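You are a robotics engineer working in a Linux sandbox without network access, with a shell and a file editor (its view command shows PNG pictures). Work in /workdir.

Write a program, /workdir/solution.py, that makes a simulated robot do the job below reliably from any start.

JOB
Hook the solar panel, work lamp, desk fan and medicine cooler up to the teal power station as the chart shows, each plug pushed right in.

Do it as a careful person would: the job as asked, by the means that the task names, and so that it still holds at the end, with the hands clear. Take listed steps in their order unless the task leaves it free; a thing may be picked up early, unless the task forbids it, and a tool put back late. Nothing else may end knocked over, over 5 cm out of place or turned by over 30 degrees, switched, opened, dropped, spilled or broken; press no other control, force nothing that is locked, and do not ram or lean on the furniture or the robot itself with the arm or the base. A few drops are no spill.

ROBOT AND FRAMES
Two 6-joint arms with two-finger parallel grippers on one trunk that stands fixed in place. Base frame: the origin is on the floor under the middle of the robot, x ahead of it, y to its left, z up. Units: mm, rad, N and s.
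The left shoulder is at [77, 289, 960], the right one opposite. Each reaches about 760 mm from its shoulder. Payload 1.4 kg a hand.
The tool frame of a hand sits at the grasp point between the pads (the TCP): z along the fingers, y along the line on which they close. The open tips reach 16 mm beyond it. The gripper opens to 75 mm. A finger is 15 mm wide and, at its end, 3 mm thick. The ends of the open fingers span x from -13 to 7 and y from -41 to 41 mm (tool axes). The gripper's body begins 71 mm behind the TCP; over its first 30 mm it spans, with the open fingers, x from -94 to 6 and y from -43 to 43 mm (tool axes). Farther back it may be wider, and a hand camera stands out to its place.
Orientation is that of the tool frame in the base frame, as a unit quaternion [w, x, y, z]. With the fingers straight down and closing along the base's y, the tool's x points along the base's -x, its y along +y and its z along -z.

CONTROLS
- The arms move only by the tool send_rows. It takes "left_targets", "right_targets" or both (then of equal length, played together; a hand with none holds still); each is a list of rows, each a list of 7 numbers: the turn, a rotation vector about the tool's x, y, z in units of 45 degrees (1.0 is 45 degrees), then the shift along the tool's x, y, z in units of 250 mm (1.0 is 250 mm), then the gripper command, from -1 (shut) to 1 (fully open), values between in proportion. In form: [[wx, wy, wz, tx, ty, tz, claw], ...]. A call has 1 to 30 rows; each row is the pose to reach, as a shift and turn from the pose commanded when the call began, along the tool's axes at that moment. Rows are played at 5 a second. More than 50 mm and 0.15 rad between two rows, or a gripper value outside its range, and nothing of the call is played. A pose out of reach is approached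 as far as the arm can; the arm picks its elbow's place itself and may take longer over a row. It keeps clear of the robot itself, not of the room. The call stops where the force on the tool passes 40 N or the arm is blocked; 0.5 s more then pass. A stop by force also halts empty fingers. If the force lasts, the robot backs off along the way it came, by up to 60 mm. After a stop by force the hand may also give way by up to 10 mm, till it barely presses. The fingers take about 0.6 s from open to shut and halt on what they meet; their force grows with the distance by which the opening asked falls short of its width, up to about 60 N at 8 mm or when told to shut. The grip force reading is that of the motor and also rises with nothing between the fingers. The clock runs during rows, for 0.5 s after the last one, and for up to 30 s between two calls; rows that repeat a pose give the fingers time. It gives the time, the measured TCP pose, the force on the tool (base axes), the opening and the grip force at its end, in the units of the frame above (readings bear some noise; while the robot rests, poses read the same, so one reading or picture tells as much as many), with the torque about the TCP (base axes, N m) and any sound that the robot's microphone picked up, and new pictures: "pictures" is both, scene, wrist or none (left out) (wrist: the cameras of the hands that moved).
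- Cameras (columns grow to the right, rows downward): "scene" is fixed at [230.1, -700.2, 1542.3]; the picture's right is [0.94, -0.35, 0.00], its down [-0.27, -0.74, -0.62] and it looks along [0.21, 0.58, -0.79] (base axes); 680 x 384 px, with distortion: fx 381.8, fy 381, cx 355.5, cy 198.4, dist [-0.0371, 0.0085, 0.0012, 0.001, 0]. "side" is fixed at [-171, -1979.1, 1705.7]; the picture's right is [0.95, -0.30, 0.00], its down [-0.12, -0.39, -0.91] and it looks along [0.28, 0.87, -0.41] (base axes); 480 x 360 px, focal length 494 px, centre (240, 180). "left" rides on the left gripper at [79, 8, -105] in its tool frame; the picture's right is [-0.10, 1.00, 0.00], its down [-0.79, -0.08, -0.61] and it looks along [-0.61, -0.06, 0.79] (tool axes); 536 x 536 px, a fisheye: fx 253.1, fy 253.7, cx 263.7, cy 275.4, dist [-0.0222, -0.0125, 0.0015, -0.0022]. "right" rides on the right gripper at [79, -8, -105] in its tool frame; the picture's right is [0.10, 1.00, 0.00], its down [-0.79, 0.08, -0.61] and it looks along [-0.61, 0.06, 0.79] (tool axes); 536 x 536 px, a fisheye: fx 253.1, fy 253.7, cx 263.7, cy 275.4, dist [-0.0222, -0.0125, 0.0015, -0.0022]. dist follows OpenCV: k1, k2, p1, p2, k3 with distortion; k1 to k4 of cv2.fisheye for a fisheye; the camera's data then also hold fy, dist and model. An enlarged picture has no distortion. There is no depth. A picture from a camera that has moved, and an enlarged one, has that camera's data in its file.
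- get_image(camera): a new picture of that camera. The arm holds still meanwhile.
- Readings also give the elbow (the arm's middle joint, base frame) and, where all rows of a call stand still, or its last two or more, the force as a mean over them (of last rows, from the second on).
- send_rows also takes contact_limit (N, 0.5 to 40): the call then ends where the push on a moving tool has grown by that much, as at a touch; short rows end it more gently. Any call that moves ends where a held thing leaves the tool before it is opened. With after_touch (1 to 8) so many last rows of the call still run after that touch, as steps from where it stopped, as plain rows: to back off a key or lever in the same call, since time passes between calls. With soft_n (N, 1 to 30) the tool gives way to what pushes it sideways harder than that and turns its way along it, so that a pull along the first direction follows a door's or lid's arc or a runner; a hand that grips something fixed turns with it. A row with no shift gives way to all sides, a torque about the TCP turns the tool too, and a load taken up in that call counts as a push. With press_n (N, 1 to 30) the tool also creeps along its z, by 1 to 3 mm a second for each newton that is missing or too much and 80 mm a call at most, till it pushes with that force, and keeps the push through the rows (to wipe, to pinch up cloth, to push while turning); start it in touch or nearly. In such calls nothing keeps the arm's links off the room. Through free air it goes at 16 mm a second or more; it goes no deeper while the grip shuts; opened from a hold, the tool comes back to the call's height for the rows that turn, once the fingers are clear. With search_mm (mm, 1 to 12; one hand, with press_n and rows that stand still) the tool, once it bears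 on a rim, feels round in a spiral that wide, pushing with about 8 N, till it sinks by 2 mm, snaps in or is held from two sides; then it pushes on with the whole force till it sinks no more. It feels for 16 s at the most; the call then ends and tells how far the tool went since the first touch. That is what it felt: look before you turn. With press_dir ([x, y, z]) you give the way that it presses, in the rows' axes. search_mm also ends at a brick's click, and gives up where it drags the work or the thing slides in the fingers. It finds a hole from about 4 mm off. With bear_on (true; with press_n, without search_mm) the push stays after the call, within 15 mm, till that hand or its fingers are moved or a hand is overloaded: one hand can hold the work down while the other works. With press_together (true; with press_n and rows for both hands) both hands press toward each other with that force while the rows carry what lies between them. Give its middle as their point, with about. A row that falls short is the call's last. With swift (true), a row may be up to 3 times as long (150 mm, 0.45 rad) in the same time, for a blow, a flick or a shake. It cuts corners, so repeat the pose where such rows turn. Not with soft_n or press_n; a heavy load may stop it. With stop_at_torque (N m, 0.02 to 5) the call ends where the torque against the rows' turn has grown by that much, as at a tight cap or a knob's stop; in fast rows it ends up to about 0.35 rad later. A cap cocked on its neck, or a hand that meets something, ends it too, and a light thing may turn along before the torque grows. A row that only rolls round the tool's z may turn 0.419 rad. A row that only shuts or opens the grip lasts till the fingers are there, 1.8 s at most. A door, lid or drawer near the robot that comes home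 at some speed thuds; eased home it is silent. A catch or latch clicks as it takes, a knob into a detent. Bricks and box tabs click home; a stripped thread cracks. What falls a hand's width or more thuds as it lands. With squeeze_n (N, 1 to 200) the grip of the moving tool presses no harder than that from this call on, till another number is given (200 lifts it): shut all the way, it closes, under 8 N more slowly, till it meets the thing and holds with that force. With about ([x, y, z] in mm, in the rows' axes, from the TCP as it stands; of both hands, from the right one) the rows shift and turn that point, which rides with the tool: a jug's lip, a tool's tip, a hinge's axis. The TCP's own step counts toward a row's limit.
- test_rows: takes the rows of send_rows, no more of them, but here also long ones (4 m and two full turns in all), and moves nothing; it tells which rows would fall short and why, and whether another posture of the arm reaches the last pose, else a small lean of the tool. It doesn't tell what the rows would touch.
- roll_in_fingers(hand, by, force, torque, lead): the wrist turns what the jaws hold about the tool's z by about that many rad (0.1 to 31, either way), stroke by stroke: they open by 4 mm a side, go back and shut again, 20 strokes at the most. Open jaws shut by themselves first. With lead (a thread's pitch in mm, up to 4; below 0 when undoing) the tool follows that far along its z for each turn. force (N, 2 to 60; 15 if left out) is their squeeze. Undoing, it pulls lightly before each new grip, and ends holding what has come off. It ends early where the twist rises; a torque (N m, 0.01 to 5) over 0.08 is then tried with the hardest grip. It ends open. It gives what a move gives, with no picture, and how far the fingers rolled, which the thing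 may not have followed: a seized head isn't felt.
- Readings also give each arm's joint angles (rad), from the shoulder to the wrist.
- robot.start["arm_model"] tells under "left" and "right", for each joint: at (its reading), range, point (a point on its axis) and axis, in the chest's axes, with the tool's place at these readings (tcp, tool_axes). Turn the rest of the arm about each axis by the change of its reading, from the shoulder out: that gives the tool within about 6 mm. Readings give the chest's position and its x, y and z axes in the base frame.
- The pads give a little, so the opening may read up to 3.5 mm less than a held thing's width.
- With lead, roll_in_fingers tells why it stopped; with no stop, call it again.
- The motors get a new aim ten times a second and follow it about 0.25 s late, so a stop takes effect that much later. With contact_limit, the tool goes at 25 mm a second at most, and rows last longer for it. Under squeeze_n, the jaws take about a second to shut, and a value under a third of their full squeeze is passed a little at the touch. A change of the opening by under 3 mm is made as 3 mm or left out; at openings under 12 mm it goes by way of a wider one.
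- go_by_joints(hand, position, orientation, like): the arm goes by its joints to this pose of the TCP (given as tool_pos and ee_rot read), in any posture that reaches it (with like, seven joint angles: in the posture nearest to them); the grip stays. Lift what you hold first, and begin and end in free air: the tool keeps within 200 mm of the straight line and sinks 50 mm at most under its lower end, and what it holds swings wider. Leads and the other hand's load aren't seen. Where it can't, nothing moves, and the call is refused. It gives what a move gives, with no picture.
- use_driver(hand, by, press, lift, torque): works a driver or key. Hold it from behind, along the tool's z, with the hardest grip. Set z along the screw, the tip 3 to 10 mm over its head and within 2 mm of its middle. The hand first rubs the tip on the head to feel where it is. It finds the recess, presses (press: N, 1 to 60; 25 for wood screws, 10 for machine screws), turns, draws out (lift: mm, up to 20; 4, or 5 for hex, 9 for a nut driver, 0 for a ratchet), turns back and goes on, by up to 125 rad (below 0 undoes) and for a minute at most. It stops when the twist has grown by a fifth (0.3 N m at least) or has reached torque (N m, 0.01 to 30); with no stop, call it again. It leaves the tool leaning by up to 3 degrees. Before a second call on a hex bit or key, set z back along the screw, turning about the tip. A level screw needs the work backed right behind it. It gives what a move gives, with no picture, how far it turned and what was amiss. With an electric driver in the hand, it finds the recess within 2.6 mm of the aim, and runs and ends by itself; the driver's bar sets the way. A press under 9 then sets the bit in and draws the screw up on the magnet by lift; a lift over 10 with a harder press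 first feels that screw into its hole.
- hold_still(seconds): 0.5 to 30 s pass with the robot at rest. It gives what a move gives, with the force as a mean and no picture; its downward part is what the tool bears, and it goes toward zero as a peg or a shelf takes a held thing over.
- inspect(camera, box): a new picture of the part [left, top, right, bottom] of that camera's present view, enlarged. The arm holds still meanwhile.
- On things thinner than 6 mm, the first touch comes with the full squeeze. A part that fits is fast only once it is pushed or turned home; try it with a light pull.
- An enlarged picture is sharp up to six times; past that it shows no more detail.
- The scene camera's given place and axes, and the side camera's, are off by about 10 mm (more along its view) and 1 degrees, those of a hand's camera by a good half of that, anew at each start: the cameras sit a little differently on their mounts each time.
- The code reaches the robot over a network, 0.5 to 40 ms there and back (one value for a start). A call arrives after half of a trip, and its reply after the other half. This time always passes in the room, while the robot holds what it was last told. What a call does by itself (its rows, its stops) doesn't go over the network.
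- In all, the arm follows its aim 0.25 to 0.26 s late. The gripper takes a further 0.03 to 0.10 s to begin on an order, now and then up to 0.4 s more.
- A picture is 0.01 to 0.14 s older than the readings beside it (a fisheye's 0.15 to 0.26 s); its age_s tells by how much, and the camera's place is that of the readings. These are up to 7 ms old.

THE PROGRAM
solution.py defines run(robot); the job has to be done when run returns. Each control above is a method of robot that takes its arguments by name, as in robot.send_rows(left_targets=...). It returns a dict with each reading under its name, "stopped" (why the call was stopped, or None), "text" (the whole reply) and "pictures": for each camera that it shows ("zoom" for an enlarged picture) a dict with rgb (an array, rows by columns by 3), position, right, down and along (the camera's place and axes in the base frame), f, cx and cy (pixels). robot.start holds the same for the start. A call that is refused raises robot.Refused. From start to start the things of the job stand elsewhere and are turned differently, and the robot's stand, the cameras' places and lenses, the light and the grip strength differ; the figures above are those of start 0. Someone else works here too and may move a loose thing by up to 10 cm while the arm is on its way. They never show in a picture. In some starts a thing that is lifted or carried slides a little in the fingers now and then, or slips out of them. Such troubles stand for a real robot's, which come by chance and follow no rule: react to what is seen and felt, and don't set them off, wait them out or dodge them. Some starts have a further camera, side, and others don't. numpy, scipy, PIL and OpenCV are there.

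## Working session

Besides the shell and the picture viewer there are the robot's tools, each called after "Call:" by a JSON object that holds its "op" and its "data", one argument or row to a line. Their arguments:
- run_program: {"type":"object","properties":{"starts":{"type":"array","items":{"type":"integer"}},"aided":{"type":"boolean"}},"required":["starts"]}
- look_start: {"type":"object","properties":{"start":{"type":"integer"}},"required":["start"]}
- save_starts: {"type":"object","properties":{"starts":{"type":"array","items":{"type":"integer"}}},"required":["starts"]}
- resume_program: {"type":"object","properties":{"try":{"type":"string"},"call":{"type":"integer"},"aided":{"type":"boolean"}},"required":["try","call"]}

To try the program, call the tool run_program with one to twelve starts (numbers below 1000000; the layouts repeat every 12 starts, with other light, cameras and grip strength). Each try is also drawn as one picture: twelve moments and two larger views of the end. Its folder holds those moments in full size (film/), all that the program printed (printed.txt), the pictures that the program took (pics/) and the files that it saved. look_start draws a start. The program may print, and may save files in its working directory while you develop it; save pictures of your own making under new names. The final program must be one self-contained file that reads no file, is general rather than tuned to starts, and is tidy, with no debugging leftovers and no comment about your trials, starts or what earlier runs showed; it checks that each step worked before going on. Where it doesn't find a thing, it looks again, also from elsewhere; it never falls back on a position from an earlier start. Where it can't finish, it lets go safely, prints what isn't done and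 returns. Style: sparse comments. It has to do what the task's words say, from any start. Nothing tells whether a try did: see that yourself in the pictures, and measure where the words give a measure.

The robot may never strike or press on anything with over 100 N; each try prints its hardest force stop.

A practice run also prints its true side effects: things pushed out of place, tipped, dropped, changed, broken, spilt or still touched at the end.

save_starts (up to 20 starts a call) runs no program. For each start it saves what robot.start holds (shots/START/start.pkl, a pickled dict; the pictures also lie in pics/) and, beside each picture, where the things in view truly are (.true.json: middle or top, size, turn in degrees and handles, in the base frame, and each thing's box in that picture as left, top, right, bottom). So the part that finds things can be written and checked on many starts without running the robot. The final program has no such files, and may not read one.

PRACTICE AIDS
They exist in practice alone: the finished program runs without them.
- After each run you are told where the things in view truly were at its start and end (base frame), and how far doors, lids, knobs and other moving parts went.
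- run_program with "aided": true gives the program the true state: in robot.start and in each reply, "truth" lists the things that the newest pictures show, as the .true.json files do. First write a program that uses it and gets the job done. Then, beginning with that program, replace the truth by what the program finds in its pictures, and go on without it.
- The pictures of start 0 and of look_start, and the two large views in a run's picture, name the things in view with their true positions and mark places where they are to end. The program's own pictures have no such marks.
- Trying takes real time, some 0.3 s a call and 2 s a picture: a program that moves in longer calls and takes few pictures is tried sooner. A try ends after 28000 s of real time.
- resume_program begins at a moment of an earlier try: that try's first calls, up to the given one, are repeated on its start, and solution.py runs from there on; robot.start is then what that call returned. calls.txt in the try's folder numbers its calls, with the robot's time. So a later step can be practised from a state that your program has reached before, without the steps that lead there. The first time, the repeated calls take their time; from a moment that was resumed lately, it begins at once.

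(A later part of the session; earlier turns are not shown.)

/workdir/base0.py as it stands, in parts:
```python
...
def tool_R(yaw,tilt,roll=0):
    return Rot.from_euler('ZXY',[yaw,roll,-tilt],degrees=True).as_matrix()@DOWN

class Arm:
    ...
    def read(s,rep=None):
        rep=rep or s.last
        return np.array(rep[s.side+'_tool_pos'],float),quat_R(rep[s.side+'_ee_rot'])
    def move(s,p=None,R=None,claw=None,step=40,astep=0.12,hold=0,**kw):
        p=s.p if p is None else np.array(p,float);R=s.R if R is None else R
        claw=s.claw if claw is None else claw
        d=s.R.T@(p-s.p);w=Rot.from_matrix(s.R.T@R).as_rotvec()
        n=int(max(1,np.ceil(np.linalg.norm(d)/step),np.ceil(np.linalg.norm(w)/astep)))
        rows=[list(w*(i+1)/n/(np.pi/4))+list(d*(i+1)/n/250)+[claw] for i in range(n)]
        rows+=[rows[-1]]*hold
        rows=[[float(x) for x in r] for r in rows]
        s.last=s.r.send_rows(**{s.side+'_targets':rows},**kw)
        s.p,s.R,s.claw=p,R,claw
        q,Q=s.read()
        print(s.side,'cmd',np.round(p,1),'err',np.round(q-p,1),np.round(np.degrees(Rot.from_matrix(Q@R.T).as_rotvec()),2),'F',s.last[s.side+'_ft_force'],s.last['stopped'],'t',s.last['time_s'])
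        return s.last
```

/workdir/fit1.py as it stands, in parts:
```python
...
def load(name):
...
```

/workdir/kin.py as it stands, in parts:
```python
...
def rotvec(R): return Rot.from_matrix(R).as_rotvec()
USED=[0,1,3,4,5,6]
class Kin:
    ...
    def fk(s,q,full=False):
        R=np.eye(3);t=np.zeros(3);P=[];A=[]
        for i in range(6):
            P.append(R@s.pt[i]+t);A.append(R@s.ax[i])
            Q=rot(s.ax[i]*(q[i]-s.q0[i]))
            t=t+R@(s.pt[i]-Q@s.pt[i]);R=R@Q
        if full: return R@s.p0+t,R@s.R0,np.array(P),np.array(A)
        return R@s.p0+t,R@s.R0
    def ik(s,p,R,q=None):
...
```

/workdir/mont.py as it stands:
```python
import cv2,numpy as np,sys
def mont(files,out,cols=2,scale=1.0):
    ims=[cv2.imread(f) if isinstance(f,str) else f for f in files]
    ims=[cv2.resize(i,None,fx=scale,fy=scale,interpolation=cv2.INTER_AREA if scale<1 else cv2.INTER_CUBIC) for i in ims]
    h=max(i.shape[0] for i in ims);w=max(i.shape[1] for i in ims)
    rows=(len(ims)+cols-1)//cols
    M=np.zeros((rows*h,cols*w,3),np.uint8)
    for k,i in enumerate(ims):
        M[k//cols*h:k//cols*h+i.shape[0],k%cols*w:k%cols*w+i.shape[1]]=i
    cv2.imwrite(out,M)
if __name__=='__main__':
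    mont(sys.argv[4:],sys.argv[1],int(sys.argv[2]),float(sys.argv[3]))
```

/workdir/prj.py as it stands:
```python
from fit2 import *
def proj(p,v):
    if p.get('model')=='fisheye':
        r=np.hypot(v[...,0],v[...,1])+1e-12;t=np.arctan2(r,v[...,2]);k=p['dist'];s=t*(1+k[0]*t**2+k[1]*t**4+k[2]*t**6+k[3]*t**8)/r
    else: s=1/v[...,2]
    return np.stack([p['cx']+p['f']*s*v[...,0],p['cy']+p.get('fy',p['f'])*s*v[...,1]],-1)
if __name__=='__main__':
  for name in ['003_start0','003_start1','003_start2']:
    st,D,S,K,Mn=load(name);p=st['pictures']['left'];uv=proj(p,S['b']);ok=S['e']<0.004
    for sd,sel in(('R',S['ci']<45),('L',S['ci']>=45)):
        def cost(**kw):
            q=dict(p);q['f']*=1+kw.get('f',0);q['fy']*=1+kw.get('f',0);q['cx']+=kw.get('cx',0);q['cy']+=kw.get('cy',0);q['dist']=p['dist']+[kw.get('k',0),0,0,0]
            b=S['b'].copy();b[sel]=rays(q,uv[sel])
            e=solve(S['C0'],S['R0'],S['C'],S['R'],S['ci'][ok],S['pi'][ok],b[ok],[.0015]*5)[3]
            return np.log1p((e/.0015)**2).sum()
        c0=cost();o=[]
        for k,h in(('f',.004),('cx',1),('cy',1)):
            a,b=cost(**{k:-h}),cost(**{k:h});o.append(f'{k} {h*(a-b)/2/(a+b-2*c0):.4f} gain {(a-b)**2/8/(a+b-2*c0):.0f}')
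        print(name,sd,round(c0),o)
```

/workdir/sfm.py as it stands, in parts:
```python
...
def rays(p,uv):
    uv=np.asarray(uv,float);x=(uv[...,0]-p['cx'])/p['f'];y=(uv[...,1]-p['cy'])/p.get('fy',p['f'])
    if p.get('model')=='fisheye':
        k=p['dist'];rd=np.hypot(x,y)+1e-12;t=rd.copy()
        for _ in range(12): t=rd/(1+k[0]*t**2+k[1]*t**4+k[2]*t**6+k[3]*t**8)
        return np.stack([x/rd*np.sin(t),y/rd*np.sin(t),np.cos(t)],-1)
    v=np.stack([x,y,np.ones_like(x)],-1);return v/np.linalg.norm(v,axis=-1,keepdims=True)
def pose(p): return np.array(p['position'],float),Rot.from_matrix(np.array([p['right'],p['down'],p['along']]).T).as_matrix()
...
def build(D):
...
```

View /workdir/v/a.png

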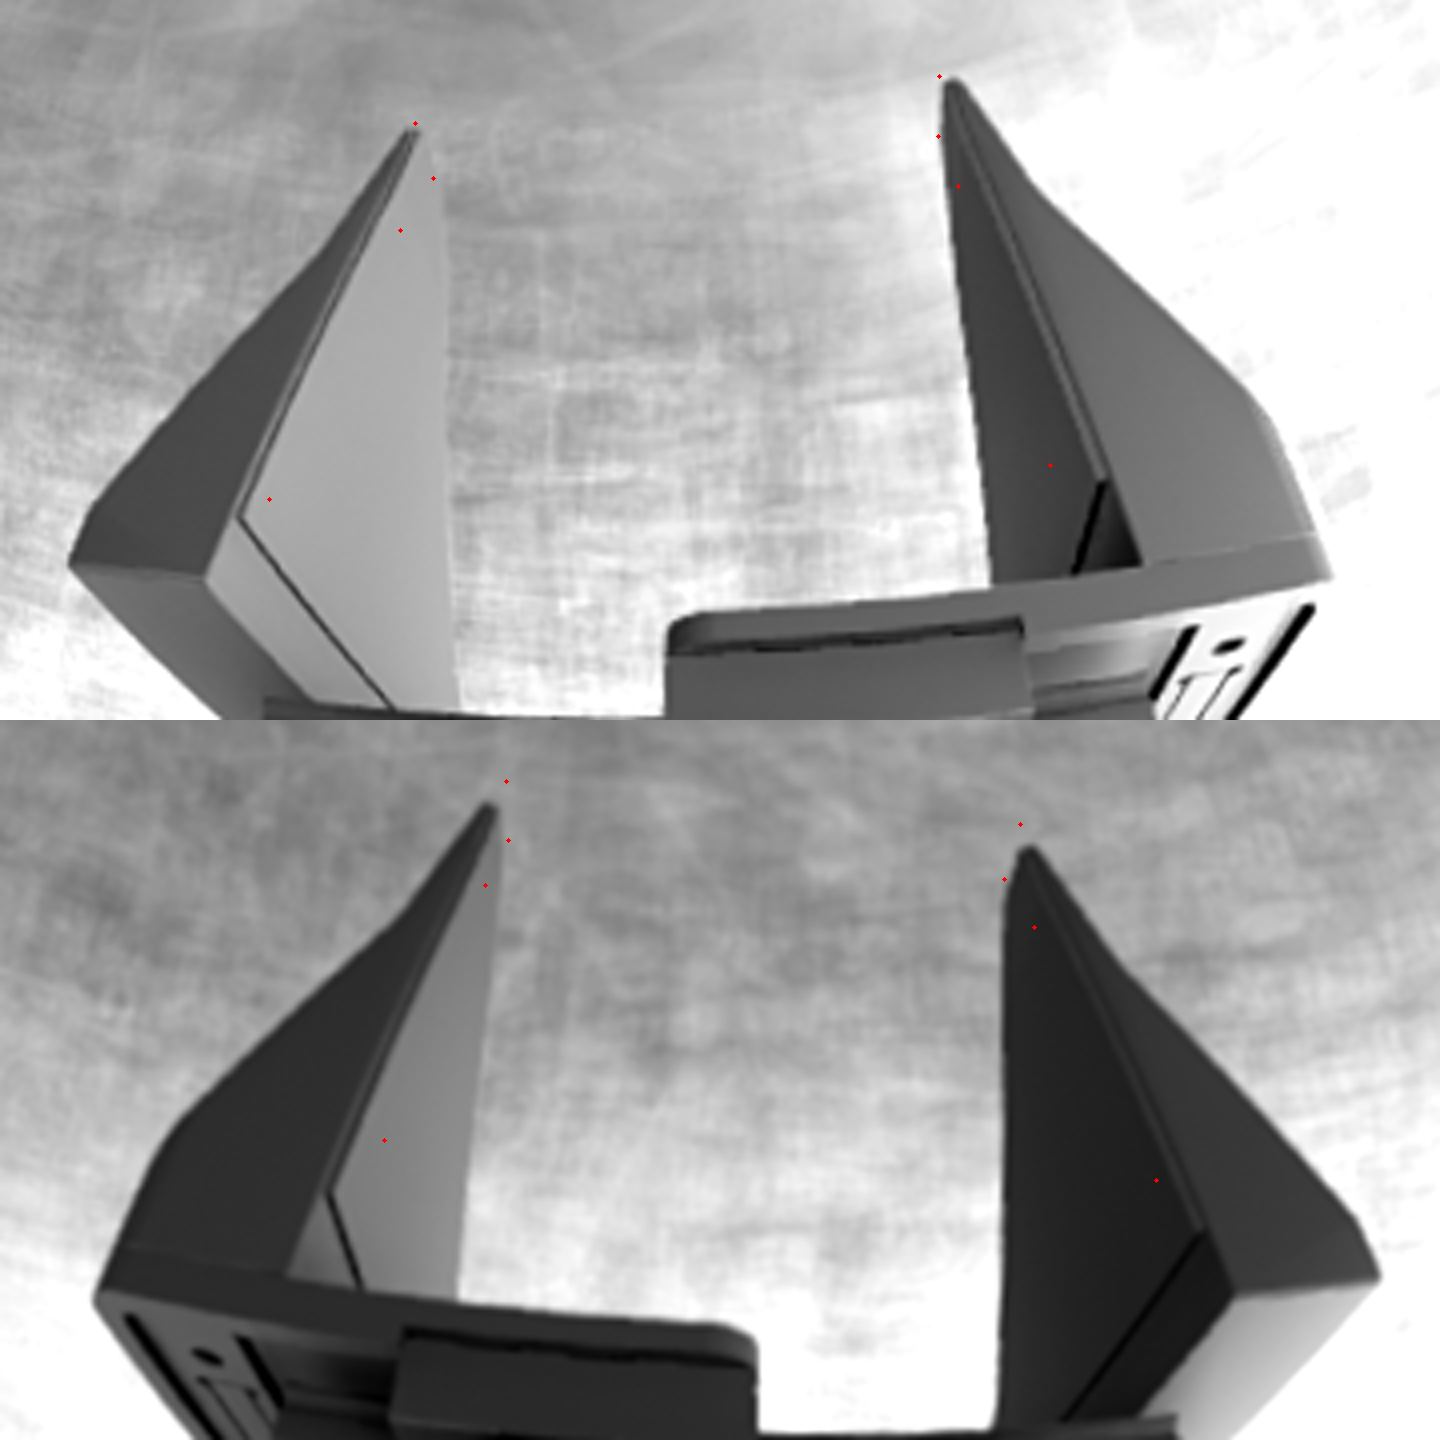

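```bash
cd /workdir
cat base0.py kin.py | sed 's/^        print(s.side/        log(s.side/' > solution.py; cat >> solution.py <<'E'
LOG=open('log.txt','w')
def log(*a): print(*a,file=LOG,flush=True)
np.set_printoptions(precision=1,suppress=True,linewidth=200)
def run(robot):
    a=Arm(robot,'right');K=Kin(robot.start,'right')
    def Q(): return K.ik(*a.read(),np.array(a.last['right_joint angles'])[USED])[0]
    def rows(poses,**kw):
        rr=[[float(x) for x in np.r_[rotvec(a.R.T@R)/(np.pi/4),a.R.T@(p-a.p)/250,a.claw]] for p,R in poses]
        a.last=robot.send_rows(right_targets=rr,**kw);a.p,a.R=poses[-1]
    R0=tool_R(0,40);p0=np.array([440,-150,800.])
    a.move(p0,R0,claw=-1);q0=K.ik(p0,R0)[0]
    for i in range(4):
        a.last=robot.hold_still(seconds=1.5);log('hold',a.read()[0]-p0,1000*(Q()-q0),a.last['right_ft_force'])
    log(robot.test_rows(right_targets=[[0,0,0,0,0,0,-1]])['text'])
    for d in list(range(3,31,3))+list(range(27,-31,-3)):
        rows([K.fk(q0+np.array([1,-1,1,1,1,1])*d/1000)]);log('js',d,1000*(Q()-q0)*[1,-1,1,1,1,1],a.last['right_ft_force'],a.last['right_torque'])
    for rep,dp in enumerate(([0,0,0],[0,0,1],[0,1,0],[1,0,0],[0,0,-2],[30,0,0],[30,0,0])):
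        q1=K.ik(p0+dp,R0)[0];amp=np.array([8,-18,18,14,14,14])/1000*1.2;n=12
        rows([K.fk(q1+amp*(-1)**(i//2)*(1-(i//2)/n*.7)) for i in range(2*n)]+[K.fk(q1)]);log('dither',dp,a.read()[0]-p0-dp,1000*(Q()-q1))
    try:
        q=Rot.from_matrix(R0).as_quat()[[3,0,1,2]].tolist()
        a.last=robot.go_by_joints(hand='right',position=[440,-150,790],orientation=q);log(a.last['text'][:200],a.last['right_tool_pos']);a.p=np.array([440,-150,790.]);a.R=R0
    except robot.Refused as e: log(e)
    R1=tool_R(0,20);a.move([490,-100,785],R1)
    for z in range(770,715,-6):
        a.move([490,-100,z],R1,hold=2);log('   ',1000*(K.ik(a.p,a.R)[0]-Q()),a.last['right_torque'])
        if a.last['stopped']: break
    a.p,a.R=(a.p,a.R) if not a.last['stopped'] else a.read()
    a.move([490,-100,790],R1)
    a.move([490,-100,730],R1,contact_limit=4);log(a.last['text'][:300])
    a.p,a.R=a.read()
    a.move(hold=10,press_n=8,press_dir=[float(x) for x in a.R.T@[0,0,-1]]);log(a.last['text'])
    a.move(a.p+[0,0,50])
E
```

```text
(no output)
```

Call:
{"op": "run_program", "data": {
  "starts": [0]
}}

```text
start 0: the program ran to its end; ended at 83 s after 53 calls; force stops 0; side effects: none; picture: runs/004_start0/film.png
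truly, at the start (base frame, mm): yellow lead middle [366.0, -251.0, 744.0]; yellow round plug middle [376.0, -63.0, 748.0], turned -3.0 degrees; yellow round plug middle [356.0, -440.0, 748.0], turned 177.0 degrees; white lead middle [448.0, -234.0, 744.0]; white slim plug middle [435.0, -47.0, 747.0], turned 4.0 degrees; white wide plug middle [460.0, -423.0, 747.0], turned -176.0 degrees; blue lead middle [433.0, 201.0, 744.0]; blue wide plug middle [418.0, 389.0, 747.0], turned 5.0 degrees; blue slim plug middle [448.0, 14.0, 747.0], turned -176.0 degrees; red lead middle [332.0, 199.0, 744.0]; red round plug middle [331.0, 388.0, 748.0], turned 0.0 degrees; red round plug middle [332.0, 10.0, 748.0], turned -180.0 degrees; work lamp middle [596.0, 151.0, 814.0], turned -98.0 degrees; teal power station middle [611.0, -28.0, 819.0], turned -91.0 degrees; solar panel middle [631.0, 302.0, 883.0], turned -90.0 degrees; desk fan middle [586.0, -214.0, 827.0], turned -89.0 degrees
truly, at the end (base frame, mm): yellow lead middle [366.0, -251.0, 744.0]; yellow round plug middle [376.0, -63.0, 748.0], turned -3.0 degrees; yellow round plug middle [356.0, -440.0, 748.0], turned 177.0 degrees; white lead middle [448.0, -234.0, 744.0]; white slim plug middle [435.0, -47.0, 747.0], turned 4.0 degrees; white wide plug middle [460.0, -423.0, 747.0], turned -176.0 degrees; blue lead middle [433.0, 201.0, 744.0]; blue wide plug middle [418.0, 389.0, 747.0], turned 5.0 degrees; blue slim plug middle [448.0, 14.0, 747.0], turned -176.0 degrees; red lead middle [332.0, 199.0, 744.0]; red round plug middle [331.0, 388.0, 748.0], turned 0.0 degrees; red round plug middle [332.0, 10.0, 748.0], turned -180.0 degrees; teal power station middle [611.0, -28.0, 819.0], turned -91.0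 degrees; desk fan middle [586.0, -214.0, 827.0], turned -89.0 degrees; medicine cooler middle [600.0, -353.0, 804.0], turned -90.0 degrees; work lamp middle [596.0, 151.0, 814.0], turned -98.0 degrees
```

```bash
cd /workdir; grep -v '^left_\|^chest\|^right_e' runs/004_start0/log.txt | cut -c1-260
```

```text
right cmd [ 440. -150.  800.] err [1.7 4.  6.3] [ 0.6 -0.2  0.3] F [0.0, 0.3, 1.6] None t 2.1
hold [1.9 4.  6.3] [  3.8 -13.1 -10.3  14.   -6.8   2.5] [-0.4, 0.6, 0.6]
hold [1.8 3.8 6.1] [  3.4 -13.   -9.3  12.8  -7.    2.2] [-0.5, 0.5, 1.0]
hold [1.7 3.7 6. ] [  3.3 -13.1  -8.6  12.2  -7.1   2. ] [-0.6, 0.1, 1.4]
hold [1.6 3.5 5.8] [  3.5 -12.2 -10.5  15.9  -5.2   4.2] [-1.4, 0.7, 0.8]
every row is in reach
js 3 [ 6.1 11.5 -9.9 15.  -4.3  4.4] [0.1, -0.6, 0.1] [0.0, 0.02, 0.02]
js 6 [ 5.9 12.8  0.6 10.5 -4.9  3. ] [0.6, 0.8, 0.2] [0.01, 0.01, 0.05]
js 9 [ 8.4 12.7  5.  10.2  0.2  6.6] [1.6, 0.6, -0.6] [0.02, 0.02, 0.0]
js 12 [ 8.7 12.3  8.3  7.   1.4  4.4] [0.3, 0.8, -0.2] [-0.01, 0.01, 0.04]
js 15 [ 9.6 12.8 11.  10.2  2.8  7.9] [1.4, -0.5, 0.0] [-0.05, 0.01, 0.01]
js 18 [13.1 13.2 11.9  9.7  7.9 11.8] [0.9, -0.4, -0.3] [0.02, 0.0, 0.0]
js 21 [16.5 13.5 14.2 11.  11.  14.7] [1.5, 0.7, 0.2] [0.01, -0.02, 0.03]
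js 24 [20.8 13.3 18.5 15.3 14.7 19.2] [1.9, 0.3, -0.7] [0.05, -0.01, 0.04]
js 27 [24.  13.1 20.5 22.3 19.5 22.4] [0.8, 0.0, -0.7] [0.04, -0.01, 0.02]
js 30 [26.2 16.  22.1 22.3 21.5 23.8] [1.5, 1.1, -0.6] [0.04, 0.01, 0.04]
js 27 [25.6 15.7 22.2 21.7 21.1 23.2] [0.0, 0.0, 0.8] [-0.01, 0.0, 0.06]
js 24 [25.  15.4 22.2 21.5 21.4 24.7] [1.0, 0.5, -0.8] [0.0, -0.04, 0.02]
js 21 [19.9 16.4 23.4 22.1 18.3 22.8] [1.3, 0.6, -1.4] [-0.02, -0.01, -0.03]
js 18 [20.1 15.9 23.9 19.3 19.2 22.5] [0.0, -0.1, -0.3] [-0.03, 0.02, 0.01]
js 15 [19.4 15.3 23.5 19.2 19.4 23.8] [-1.2, -0.3, 0.5] [0.02, 0.0, 0.0]
js 12 [14.2 14.6 19.1 18.5 16.  14.7] [-1.2, 0.8, -0.4] [-0.03, 0.05, -0.01]
js 9 [13.6 14.7 16.6 19.2 16.4 13.7] [-3.6, -1.0, 0.2] [0.02, -0.05, 0.0]
js 6 [11.2 14.3 11.6 16.6 16.1 12.2] [-1.0, -0.4, -0.5] [0.01, 0.0, 0.01]
js 3 [ 6.6 13.5 11.2 10.5  7.5  5.3] [-1.7, -0.7, 0.1] [-0.05, 0.0, -0.03]
js 0 [ 3.8 11.   8.1 10.5  5.9  3. ] [-1.5, -0.5, 2.1] [0.01, 0.01, -0.04]
js -3 [ 2.5  5.1  0.3 12.   5.1  1.9] [-1.9, -0.4, 0.8] [0.03, 0.0, 0.01]
js -6 [-2.2  3.4 -1.  -1.8 -4.  -3.9] [0.1, -0.1, 0.3] [0.0, 0.02, 0.02]
js -9 [-2.9  2.9 -0.6 -5.1 -2.9 -3.3] [-1.2, -0.1, 0.8] [-0.02, 0.04, -0.01]
js -12 [-6.1 -3.3 -4.4 -3.3 -4.7 -5.2] [-1.7, -0.6, 0.2] [-0.01, -0.01, -0.02]
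js -15 [-12.7  -6.4  -6.9  -6.7 -12.2  -9.7] [-1.6, -0.3, -0.5] [0.02, 0.05, -0.04]
js -18 [-15.4  -7.   -9.5  -5.3 -13.8 -11.9] [-1.3, -0.5, 1.1] [0.0, 0.02, -0.03]
js -21 [-18.  -11.  -10.9 -19.9 -16.2 -17.6] [-1.1, -0.1, 0.9] [-0.01, 0.03, -0.02]
js -24 [-18.1 -11.6 -12.4 -19.  -16.3 -17.7] [-1.8, 0.5, 1.3] [0.01, 0.03, -0.03]
js -27 [-21.5 -15.6 -19.4 -16.7 -18.3 -20.4] [-2.1, 1.2, 0.1] [-0.05, -0.01, -0.01]
js -30 [-26.9 -18.5 -23.3 -19.7 -27.5 -25.4] [-1.2, -0.2, 0.4] [0.0, 0.05, -0.05]
dither [0, 0, 0] [0.5 0.3 0.5] [ 0.6 -0.4 -0.8 -1.   1.2 -0.1]
dither [0, 0, 1] [-1.1 -0.4 -1.5] [-0.5  2.1  2.8 -1.3 -2.4 -1.3]
dither [0, 1, 0] [-1.6 -0.2 -1.3] [ 1.   1.4  0.8  4.6 -1.3 -1.8]
dither [1, 0, 0] [0.5 1.1 0.2] [ 1.1  0.2  1.8 -7.7 -2.7 -3.1]
dither [0, 0, -2] [-2.5 -0.4 -1.2] [ 1.2 -2.1  7.3 -0.3 -0.9  2.3]
dither [30, 0, 0] [0.6 0.4 0.4] [ 0.6  0.3 -1.2 -1.5  0.5 -2. ]
dither [30, 0, 0] [-0.4 -0.1 -0.9] [-1.1  1.4  1.5 -1.9 -3.8 -1.8]
time_s: 71.2
 [439.8, -151.3, 785.8]
right cmd [ 490. -100.  785.] err [-1.6 -1.3  6.4] [-0.2 -0.9  0.1] F [-3.8, -2.4, 0.4] None t 72.3
right cmd [ 490. -100.  770.] err [-1.1 -2.3 20.8] [-0.3 -0.6 -0.2] F [-8.8, -3.5, 6.6] None t 73.4
    [ -0.2  51.7  -4.5 -39.8 -10.2  -0. ] [0.0, -0.9, -0.12]
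right cmd [ 490. -100.  764.] err [-1.  -2.2 26.4] [-0.3 -0.7 -0.1] F [-10.6, -4.5, 10.1] None t 74.5
    [ -0.7  63.8  -2.4 -52.2 -10.9   1.8] [0.35, -1.24, -0.08]
right cmd [ 490. -100.  758.] err [-0.8 -2.5 32. ] [-0.3 -0.7 -0.1] F [-11.8, -6.1, 12.4] None t 75.7
    [  0.1  75.2   1.5 -67.4 -10.6   2.5] [0.55, -1.54, -0.04]
right cmd [ 490. -100.  752.] err [-2.3 -3.4 39.8] [-0.8 -0.3 -0.2] F [1.0, 0.2, 0.9] stopped in row 3 (right hand): the arm was blocked (hand on something outside); the commanded pose is now the measured one t 77.3
    [  -1.    88.7   12.9 -103.2  -15.2   -0.7] [0.03, 0.01, -0.02]
right cmd [ 490. -100.  790.] err [-2.2 -1.9  1.6] [-0.2 -0.1 -0. ] F [-3.3, -1.7, 1.0] None t 78.0
right cmd [ 490. -100.  730.] err [-2.2 -2.  61.9] [-0.3 -0.3 -0.2] F [-0.1, 0.9, 1.0] stopped in row 1 (right hand): the force on the tool changed by as much as was asked; the commanded pose now lies on the row's line, as far along as the tool got t 79.2
time_s: 79.2
right cmd [ 487.8 -102.   791.9] err [ 0.3  0.3 -1.4] [-0.1 -0.2 -0. ] F [-4.0, -1.7, 8.2] None t 81.9
time_s: 81.9
right_tool_pos: [488.1, -101.7, 790.5]
right_ft_force: [-4.0, -1.7, 8.2]
right_mean force: [-3.97, -1.11, 6.34]
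right_torque: [0.32, -0.89, -0.05]
right_finger_gap: 0.0
right_grip_force: 38.4
right_joint angles: [0.45, 0.792, 0.0, 1.484, 0.543, 1.731, 0.428]
right joints allow a turn about the tool's z of: [1.571, -2.618]
stops so far: 1
right cmd [ 487.8 -102.   841.9] err [ -4.1  -2.9 -33. ] [-0.8  1.4 -0. ] F [-0.4, 0.4, -0.6] None t 82.8
```

```bash
cd /workdir; cat > t1.py <<'E'
from fit2 import *
from base0 import tool_R
st=pickle.load(open('shots/0/start.pkl','rb'));K=Kin(st,'right')
q=np.array([0.45, 0.792, 1.484, 0.543, 1.731, 0.428]);p,R,P,A=K.fk(q,True)
for F,T,e in(([-8.8, -3.5, 6.6],[0.0, -0.9, -0.12],[ -0.2,51.7,-4.5,-39.8,-10.2,0]),([-10.6, -4.5, 10.1],[0.35, -1.24, -0.08],[-0.7,63.8,-2.4,-52.2,-10.9,1.8]),([-11.8, -6.1, 12.4],[0.55, -1.54, -0.04],[0.1,75.2,1.5,-67.4,-10.6,2.5])):
    t=np.cross(A,p-P)@F/1000+A@T;print(t,e,-t/(np.array(e)+1e-9)*1000)
print(P-p)
q=K.ik(np.array([530,-100,780]),tool_R(0,40))[0];p,R,P,A=K.fk(q,True)
J=np.vstack([np.cross(A,p-P).T/1000,A.T])
for kw in(10,20,40):
    Kj=np.array([80,80,80,kw,10,10]);C=J@np.diag(1/Kj)@J.T
    print(kw,'offset per 10N fwd',C[:,0]*1e4,'wrench per 10mm',np.linalg.inv(C)[:,0]*.01,'pivot-free',np.linalg.inv(C[:3,:3])[:,0]*.01)
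E
python3 t1.py
```

```text
[ 0.12 -2.2   0.8   1.22  0.37 -0.04] [-0.2, 51.7, -4.5, -39.8, -10.2, 0] [5.96e+02 4.25e+01 1.77e+02 3.05e+01 3.67e+01 3.90e+10]
[ 0.09 -3.89  0.14  1.12  0.26  0.  ] [-0.7, 63.8, -2.4, -52.2, -10.9, 1.8] [123.34  60.94  59.73  21.44  23.52  -1.99]
[-0.32 -4.98 -0.19  1.1   0.37 -0.03] [0.1, 75.2, 1.5, -67.4, -10.6, 2.5] [3221.95   66.28  127.28   16.35   35.22   13.09]
[[-428.55 -197.62  128.13]
 [-410.53 -188.91  169.03]
 [-241.29 -107.13  354.47]
 [ -38.3    -9.13  241.35]
 [  16.57   17.38  183.7 ]
 [  -4.79    0.81  138.11]]
10 offset per 10N fwd [  61.95    6.66   45.12   74.   -246.54  -58.66] wrench per 10mm [27.22 12.56 -2.26 -2.5   5.91 -1.27] pivot-free [ 4.25  0.56 -3.7 ]
20 offset per 10N fwd [  43.53   -2.62   34.59   30.81 -160.85  -58.66] wrench per 10mm [27.68 12.95 -1.64 -2.64  6.3  -1.36] pivot-free [ 6.02  1.18 -4.6 ]
40 offset per 10N fwd [  34.32   -7.26   29.33    9.22 -118.    -58.66] wrench per 10mm [28.59 13.75 -0.41 -2.93  7.07 -1.55] pivot-free [ 8.19  1.93 -5.7 ]
```

```bash
cd /workdir; cat > t1.py <<'E'
from prj import *
import json
def L(n):
    p=json.load(open(f'runs/002_start0/pics/{n}.json'));p['rgb']=cv2.imread(f'runs/002_start0/pics/{n}.png');return p
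for a,b,box in(('002_right','003_zoom',[150,180,380,370]),('002_right','004_zoom',[220,230,310,320]),('002_right','005_zoom',[240,250,290,300]),('006_right','007_zoom',[190,200,340,350]),('017_left','018_zoom',[200,170,340,310]),('024_right','025_zoom',[130,150,370,330]),('027_left','028_zoom',[100,100,430,430])):
    p,z=L(a),L(b);R=pose(p)[1].T@pose(z)[1];c=np.array([box[0]+box[2],box[1]+box[3]])/2
    d=rays(p,c);w=np.cross([0,0,1],d);w*=np.arccos(d[2])/np.linalg.norm(w)
    cs=rays(p,np.array([[box[0],box[1]],[box[2],box[3]]]))
    print(b,z['f'],z['cx'],z['cy'],1000*rotvec(R),1000*w,proj(z,cs@R).ravel())
st,D=pickle.load(open('runs/003_start0/data.pkl','rb'))
for i,box in((-4,[160,200,370,410]),(-2,[160,140,370,350])):
    p,z=D[i]['pic'],D[i+1]['pic'];R=pose(p)[1].T@pose(z)[1];c=np.array([box[0]+box[2],box[1]+box[3]])/2
    d=rays(p,c);w=np.cross([0,0,1],d);w*=np.arccos(d[2])/np.linalg.norm(w);print(z['f'],z['cx'],z['cy'],1000*rotvec(R),1000*w)
    uv=np.stack(np.meshgrid(np.arange(536.),np.arange(536.)),-1);m=proj(p,rays(z,uv)@R.T).astype(np.float32)
    g=cv2.remap(cv2.cvtColor(p['rgb'],cv2.COLOR_RGB2GRAY),m,None,cv2.INTER_CUBIC);h=cv2.cvtColor(z['rgb'],cv2.COLOR_RGB2GRAY)
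    W=cv2.findTransformECC(g,h,np.eye(2,3,dtype=np.float32),cv2.MOTION_AFFINE)[1];print(W[:,:2].ravel()*1000,W@[268,268,1]-268)
E
python3 t1.py; python3 mont.py v/a.png 2 1 runs/003_start2/film/$(ls runs/003_start2/film | sed -n 2p) runs/003_start2/film/$(ls runs/003_start2/film | sed -n 3p); ls runs/003_start2/film
```

```text
003_zoom 513.4 264.3 268.8 [-1.46  0.21  0.94] [ 1.58  5.14 -0.  ] [ -0.55  46.86 535.43 487.73]
004_zoom 1472.8 259.9 270.2 [-1.39  0.09  1.58] [ 1.58  5.14 -0.  ] [ -0.79  -1.04 535.89 532.68]
005_zoom 1999.5 257.6 271.1 [-1.71  0.16  1.77] [ 1.58  5.14 -0.  ] [ 68.39  66.43 466.86 462.55]
007_zoom 846.0 262.8 269.2 [ 0.06 -0.36  0.05] [ 1.58  5.14 -0.  ] [  0.24   0.99 535.76 535.18]
018_zoom 879.0 242.1 407.8 [ 0.11  0.38 -0.5 ] [139.6  24.9  -0. ] [ -0.2    8.03 517.54 532.82]
025_zoom 462.5 305.1 354.1 [-0.01  0.28 -0.36] [139.61 -54.16   0.  ] [ -0.2   68.34 516.37 462.52]
028_zoom 260.0 264.4 294.0 [-0.01 -0.44  0.46] [40.99  5.14 -0.  ] [  0.02  11.53 516.16 527.17]
535.3 263.9 184.2 [0. 0. 0.] [-116.71    5.14    0.  ]
[1000.49    1.22    0.32  999.33] [1.01 1.  ]
534.4 264.0 353.7 [0. 0. 0.] [119.87   5.14  -0.  ]
[1001.24   -0.31    0.37 1000.89] [1.01 0.95]
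00_0s.png
01_18s.png
02_29s.png
03_49s.png
04_69s.png
05_88s.png
06_100s.png
07_120s.png
08_143s.png
09_170s.png
10_191s.png
11_222s.png
```

```bash
cd /workdir; mkdir -p src
cat > src/a_geo.py <<'E'
"""Hooks four devices up to the power station. Lengths in mm, poses as 4x4 matrices in the base frame."""
import cv2
import numpy as np
from scipy import ndimage, sparse
from scipy.optimize import least_squares
from scipy.sparse.csgraph import connected_components
from scipy.spatial.transform import Rotation

DEG = np.pi / 180
inv = np.linalg.inv
norm = np.linalg.norm


class Trouble(Exception):
    """A step did not work."""


# ---------------------------------------------------------------- geometry

def turn(vector):
    angle = norm(vector)
    if angle < 1e-12:
        return np.eye(3)
    x, y, z = np.asarray(vector) / angle
    k = np.array([[0, -z, y], [z, 0, -x], [-y, x, 0]])
    return np.eye(3) + np.sin(angle) * k + (1 - np.cos(angle)) * k @ k


def turn_of(matrix):
    return Rotation.from_matrix(matrix[:3, :3]).as_rotvec()


def frame(place=(0, 0, 0), axes=None):
    pose = np.eye(4)
    pose[:3, 3] = place
    if axes is not None:
        pose[:3, :3] = axes
    return pose


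def nudge(step):
    return frame(step[:3], turn(step[3:6]))


def level(place, heading):
    return frame(place, turn([0, 0, heading]))


def heading_of(pose):
    return np.arctan2(-pose[0, 1], pose[1, 1])


def wrap(angle):
    return (angle + np.pi) % (2 * np.pi) - np.pi


def carry(pose, points):
    return np.asarray(points, float) @ pose[:3, :3].T + pose[:3, 3]


def gap_between(goal, pose):
    """Shift and turn, in base axes, from pose to goal."""
    return np.r_[goal[:3, 3] - pose[:3, 3], turn_of(goal[:3, :3] @ pose[:3, :3].T)]


def unit(vectors):
    return vectors / (norm(vectors, axis=-1, keepdims=True) + 1e-12)


def tool_at(place, heading, tilt):
    """Fingers down, then leaned so that they point along the heading by tilt."""
    return level(place, heading) @ frame(axes=turn([0, np.pi - tilt, 0]))


def along(corners, spacing, trim=0.0):
    """Points on a polyline, and its direction at each."""
    points, ways = [], []
    corners = np.asarray(corners, float)
    for a, b in zip(corners, corners[1:]):
        length = norm(b - a)
        for s in np.linspace(trim, length - trim, max(2, int((length - 2 * trim) / spacing) + 1)):
            points.append(a + (b - a) * s / length)
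            ways.append((b - a) / length)
    return np.array(points), np.array(ways)


# ---------------------------------------------------------------- pictures

def lookup(image, pixels):
    pixels = np.asarray(pixels, np.float32)
    flat = pixels.reshape(-1, 2)
    table = np.pad(flat, ((0, -len(flat) % 1024), (0, 0))).reshape(-1, 1024, 2)
    values = cv2.remap(image, table, None, cv2.INTER_LINEAR, borderMode=cv2.BORDER_REPLICATE)
    return values.reshape((-1,) + image.shape[2:])[:len(flat)].reshape(pixels.shape[:-1] + image.shape[2:])


def blur(image, sigma):
    return cv2.GaussianBlur(image, (0, 0), sigma)


def stated_pose(picture):
    axes = np.array([picture["right"], picture["down"], picture["along"]]).T
    return frame(picture["position"], Rotation.from_matrix(axes).as_matrix())


class View:
    """A picture from a hand camera, with its lens and its place."""

    def __init__(self, picture, pose):
        self.rgb = np.asarray(picture["rgb"], np.float32)
        self.grey = self.rgb.mean(2)
        self.focal = np.array([picture["f"], picture.get("fy", picture["f"])])
        self.centre = np.array([picture["cx"], picture["cy"]]) - 0.5
        self.bend = np.r_[1, picture["dist"]][::-1] if picture.get("model") == "fisheye" else None
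        self.pose = pose
        self.clear = np.ones(self.grey.shape, np.float32)

    def pixels(self, points, pose=None):
        local = carry(inv(self.pose if pose is None else pose), points)
        if self.bend is None:
            scale = 1 / np.maximum(local[..., 2], 1e-3)
        else:
            radius = np.hypot(local[..., 0], local[..., 1]) + 1e-9
            angle = np.minimum(np.arctan2(radius, local[..., 2]), 1.5)
            scale = angle * np.polyval(self.bend, angle ** 2) / radius
        return self.centre + self.focal * local[..., :2] * scale[..., None]

    def rays(self, pixels):
        """Unit vectors in the camera's axes."""
        flat = (np.asarray(pixels, float) - self.centre) / self.focal
        radius = norm(flat, axis=-1, keepdims=True) + 1e-12
        angle = np.arctan(radius)
        if self.bend is not None:
            for _ in range(10):
                angle = np.minimum(radius / np.polyval(self.bend, angle ** 2), 1.4)
        return np.concatenate([flat / radius * np.sin(angle), np.cos(angle)], -1)

    def shows(self, pixels):
        size = np.array(self.grey.shape[::-1])
        return np.all((pixels > 1) & (pixels < size - 2), -1) & (lookup(self.clear, pixels) > 0.5)


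def normals_of(pixels, ahead):
    return unit(ahead - pixels)[..., ::-1] * [1, -1]


def find_edges(image, pixels, normals, reach, sign=0):
    """How far along each normal the nearest strong edge lies, and its strength."""
    steps = np.arange(-reach - 1, reach + 1.01, 0.5)
    profile = lookup(image, pixels[:, None] + steps[:, None] * normals[:, None])
    slope = profile[:, 2:] - profile[:, :-2]
    if slope.ndim == 3:
        slope = norm(slope, axis=2)
    else:
        slope = np.maximum(slope * sign, 0) if sign else np.abs(slope)
    steps = steps[1:-1]
    best = (slope * np.exp(-0.7 * (steps / reach) ** 2))[:, 1:-1].argmax(1) + 1
    a, b, c = (slope[np.arange(len(best)), best + k] for k in (-1, 0, 1))
    fine = np.clip((a - c) / np.minimum(a - 2 * b + c, -1e-6) / 2, -1, 1)
    return steps[best] + 0.5 * fine, b


E
cat > t1.py <<'E'
exec(open('src/a_geo.py').read())
import pickle
from mont import mont
np.set_printoptions(precision=2,suppress=True,linewidth=200)
S=[]
for n in range(3):
    for s in('left','right'):
        o=pickle.load(open(f'v/003_start{n}_fit.pkl','rb'))[s];v=View(dict(o['pic'],rgb=np.dstack([o['mean']]*3)),frame(o['c'],o['R']));S.append(v)
v=S[0]
def bp(v,px,ax,val):
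    d=v.rays((np.array(px)+.5)/4-.5+[80,220])@v.pose[:3,:3].T;c=v.pose[:3,3];return c+d*((val-c[ax])/d[...,ax])[...,None]
print(bp(v,[[407,130],[322,250],[88,515],[68,562]],0,7.5));print(bp(v,[[962,82],[1035,187],[1250,392],[1315,530]],0,7.5))
print(bp(v,[[945,82],[942,140],[992,580],[1100,482]],1,37.5))
print(bp(S[1],[[1018,850-720],[1006,895-720],[1000,1420-720],[1198,1235-720]],1,37.5))
print(bp(S[1],[[1038,850-720],[1122,968-720],[1355,1217-720],[1382,1276-720]],0,7.5))
E
python3 t1.py
```

```text
[[  7.5  -37.42  12.87]
 [  7.5  -42.14 -13.1 ]
 [  7.5  -59.01 -54.84]
 [  7.5  -59.06 -61.07]]
[[  7.5   40.42  12.68]
 [  7.5   44.69 -11.62]
 [  7.5   59.01 -45.96]
 [  7.5   59.78 -62.58]]
[[  9.48  37.5    9.74]
 [ -0.61  37.5   10.98]
 [-30.3   37.5  -40.44]
 [ 18.24  37.5  -61.32]]
[[  4.    37.5   12.88]
 [ -3.79  37.5   12.43]
 [-48.03  37.5  -50.42]
 [  9.84  37.5  -60.15]]
[[  7.5   38.34   7.64]
 [  7.5   43.05 -18.08]
 [  7.5   60.02 -57.46]
 [  7.5   60.23 -65.27]]
```

```bash
cd /workdir; cat > handfit.py <<'E'
exec(open('src/a_geo.py').read())
import pickle
from mont import mont
np.set_printoptions(precision=2,suppress=True,linewidth=200)
def handfit(S,sgs,ps=1.2):
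    x0=np.array([[7,59,-55],[7,42.5,-13],[6,39.7,13],[6,37.5,13],[-2,37.5,13],[-30,37.5,-35],[7,59,-47.]])
    def pts(M,sg):
        P=[];W=[]
        for side,poly in((-sg,M[:6]),(sg,np.vstack([M[6:],M[1:6]]))):
            for (a,b),n,t in zip(zip(poly,poly[1:]),(20,12,3,4,14),(.06,.1,.35,.3,.08)):
                s=np.linspace(t,1-t,n)[:,None];P.append((a+(b-a)*s)*[1,side,1]);W.append(np.tile(unit(b-a)*[1,side,1]*side,(n,1)))
        return np.vstack(P),np.vstack(W)
    x=np.r_[x0.ravel(),np.zeros(6*len(S))]
    sd=np.full((7,3),4.);sd[3:6,1]=.02;sd[[0,1,6],0]=1.5
    for reach in(7,5,4,3,2,2):
        O=[]
        for i,v in enumerate(S):
            P,W=pts(x[:21].reshape(7,3),sgs[i]);T=v.pose@nudge(x[21+6*i:27+6*i]);u=v.pixels(P,T);n=normals_of(u,v.pixels(P+W,T))
            o,s=find_edges(blur(v.grey,.7),u,n,reach,1);O.append((u+n*o[:,None],n,np.clip(s/10,0,1)))
        def res(x):
            r=[((v.pixels(pts(x[:21].reshape(7,3),sgs[i])[0],v.pose@nudge(x[21+6*i:27+6*i]))-O[i][0])*O[i][1]).sum(1)*O[i][2]/.3 for i,v in enumerate(S)]
            return np.r_[np.concatenate(r),(x[:21]-x0.ravel())/sd.ravel(),x[21:]/np.tile([ps]*3+[.005]*3,len(S))]
        x=least_squares(res,x,loss='soft_l1',x_scale='jac').x;print(reach,np.median(abs(res(x)))*.3,np.mean([o[2] for o in O]))
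    print(repr(x[:21].reshape(7,3)));print(x[21:].reshape(-1,6)*[1,1,1,57,57,57])
    ims=[]
    for i,v in enumerate(S[:4]):
        im=cv2.cvtColor(cv2.resize(np.clip((v.grey[210:390,80:460]-20)*1.9,0,255).astype(np.uint8),None,fx=2,fy=2,interpolation=cv2.INTER_CUBIC),cv2.COLOR_GRAY2BGR)
        for u in v.pixels(pts(x[:21].reshape(7,3),sgs[i])[0],v.pose@nudge(x[21+6*i:27+6*i])): cv2.circle(im,tuple(int(round(a)) for a in (u-[80,210]+.5)*2-.5),1,(0,0,255),-1)
        ims.append(im)
    mont(ims,'v/a.png',2)
if __name__=='__main__':
    S=[]
    for n in range(3):
        for s in('left','right'):
            o=pickle.load(open(f'v/003_start{n}_fit.pkl','rb'))[s];S.append(View(dict(o['pic'],rgb=np.dstack([o['mean']]*3),cx=o['pic']['cx']+.5,cy=o['pic']['cy']+.5),frame(o['c'],o['R'])))
    handfit(S,[1,-1]*3)
E
python3 handfit.py
```

```text
7 0.23637557046749288 0.27943695
5 0.2041199667076941 0.25936025
4 0.14283404817019324 0.2236318
3 0.09436876990882723 0.2079664
2 0.06776051934447826 0.13272446
2 0.06880679347973614 0.13399564
array([[  7.33,  63.74, -53.8 ],
       [  7.16,  47.43, -14.39],
       [  1.41,  39.5 ,  10.76],
       [ -1.91,  37.5 ,  13.52],
       [-12.27,  37.5 ,  19.87],
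       [-50.79,  37.5 , -32.28],
       [  6.92,  60.96, -45.6 ]])
[[ 0.21  0.33  1.68  0.12  0.1   0.41]
 [-0.32 -0.19 -0.87  0.23 -0.06  0.1 ]
 [ 0.65 -0.34  2.26  0.02  0.15  0.59]
 [-0.59  0.1  -1.3  -0.06 -0.05  0.11]
 [-0.23 -0.64 -0.58  0.15  0.16  0.26]
 [-0.76 -0.02 -2.33 -0.48 -0.08  0.04]]
```

View /workdir/v/a.png

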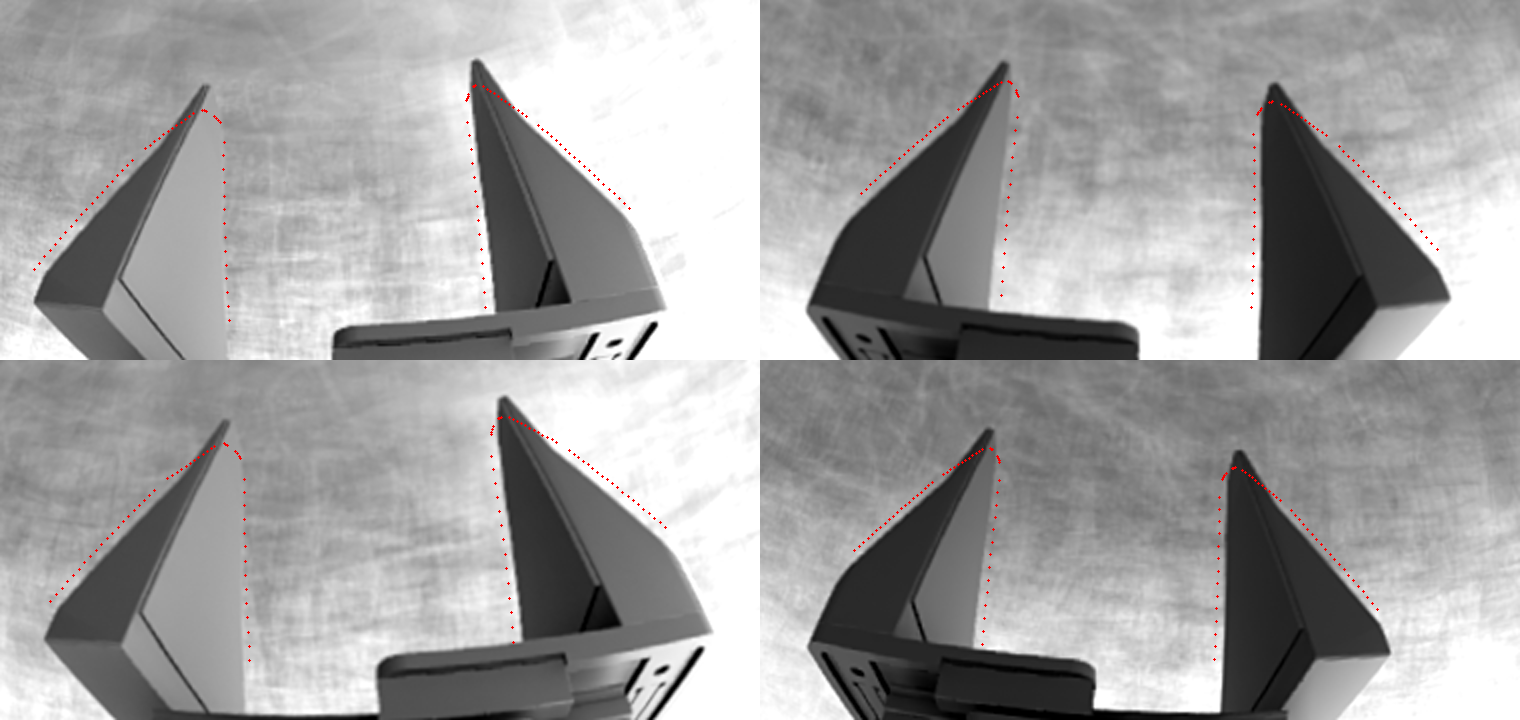

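```bash
cd /workdir; sed -i 's/u,n,reach,1)/u,n,reach,-1)/' handfit.py; python3 handfit.py
```

```text
7 0.13208904175712116 0.930847
5 0.09187581178809223 0.9282735
4 0.08814766904644304 0.917178
3 0.08379916891596784 0.9153001
2 0.08505219052538471 0.9110907
2 0.07709822572601319 0.91076124
array([[  7.57,  60.25, -54.18],
       [  7.42,  43.78, -14.96],
       [  6.55,  39.51,  13.13],
       [  5.1 ,  37.5 ,  14.13],
       [ -7.91,  37.5 ,  13.81],
       [-38.25,  37.51, -31.87],
       [  7.69,  57.06, -47.75]])
[[-1.43  1.74 -2.1  -0.07  0.27  0.31]
 [ 0.67 -1.25  0.63 -0.02 -0.09  0.04]
 [-0.99  0.05  0.16 -0.08  0.35 -0.12]
 [-0.85  0.58  0.38  0.13  0.02 -0.2 ]
 [-0.67 -0.33  0.48  0.05  0.14  0.1 ]
 [ 0.14  0.24 -0.33  0.04 -0.05 -0.09]]
```

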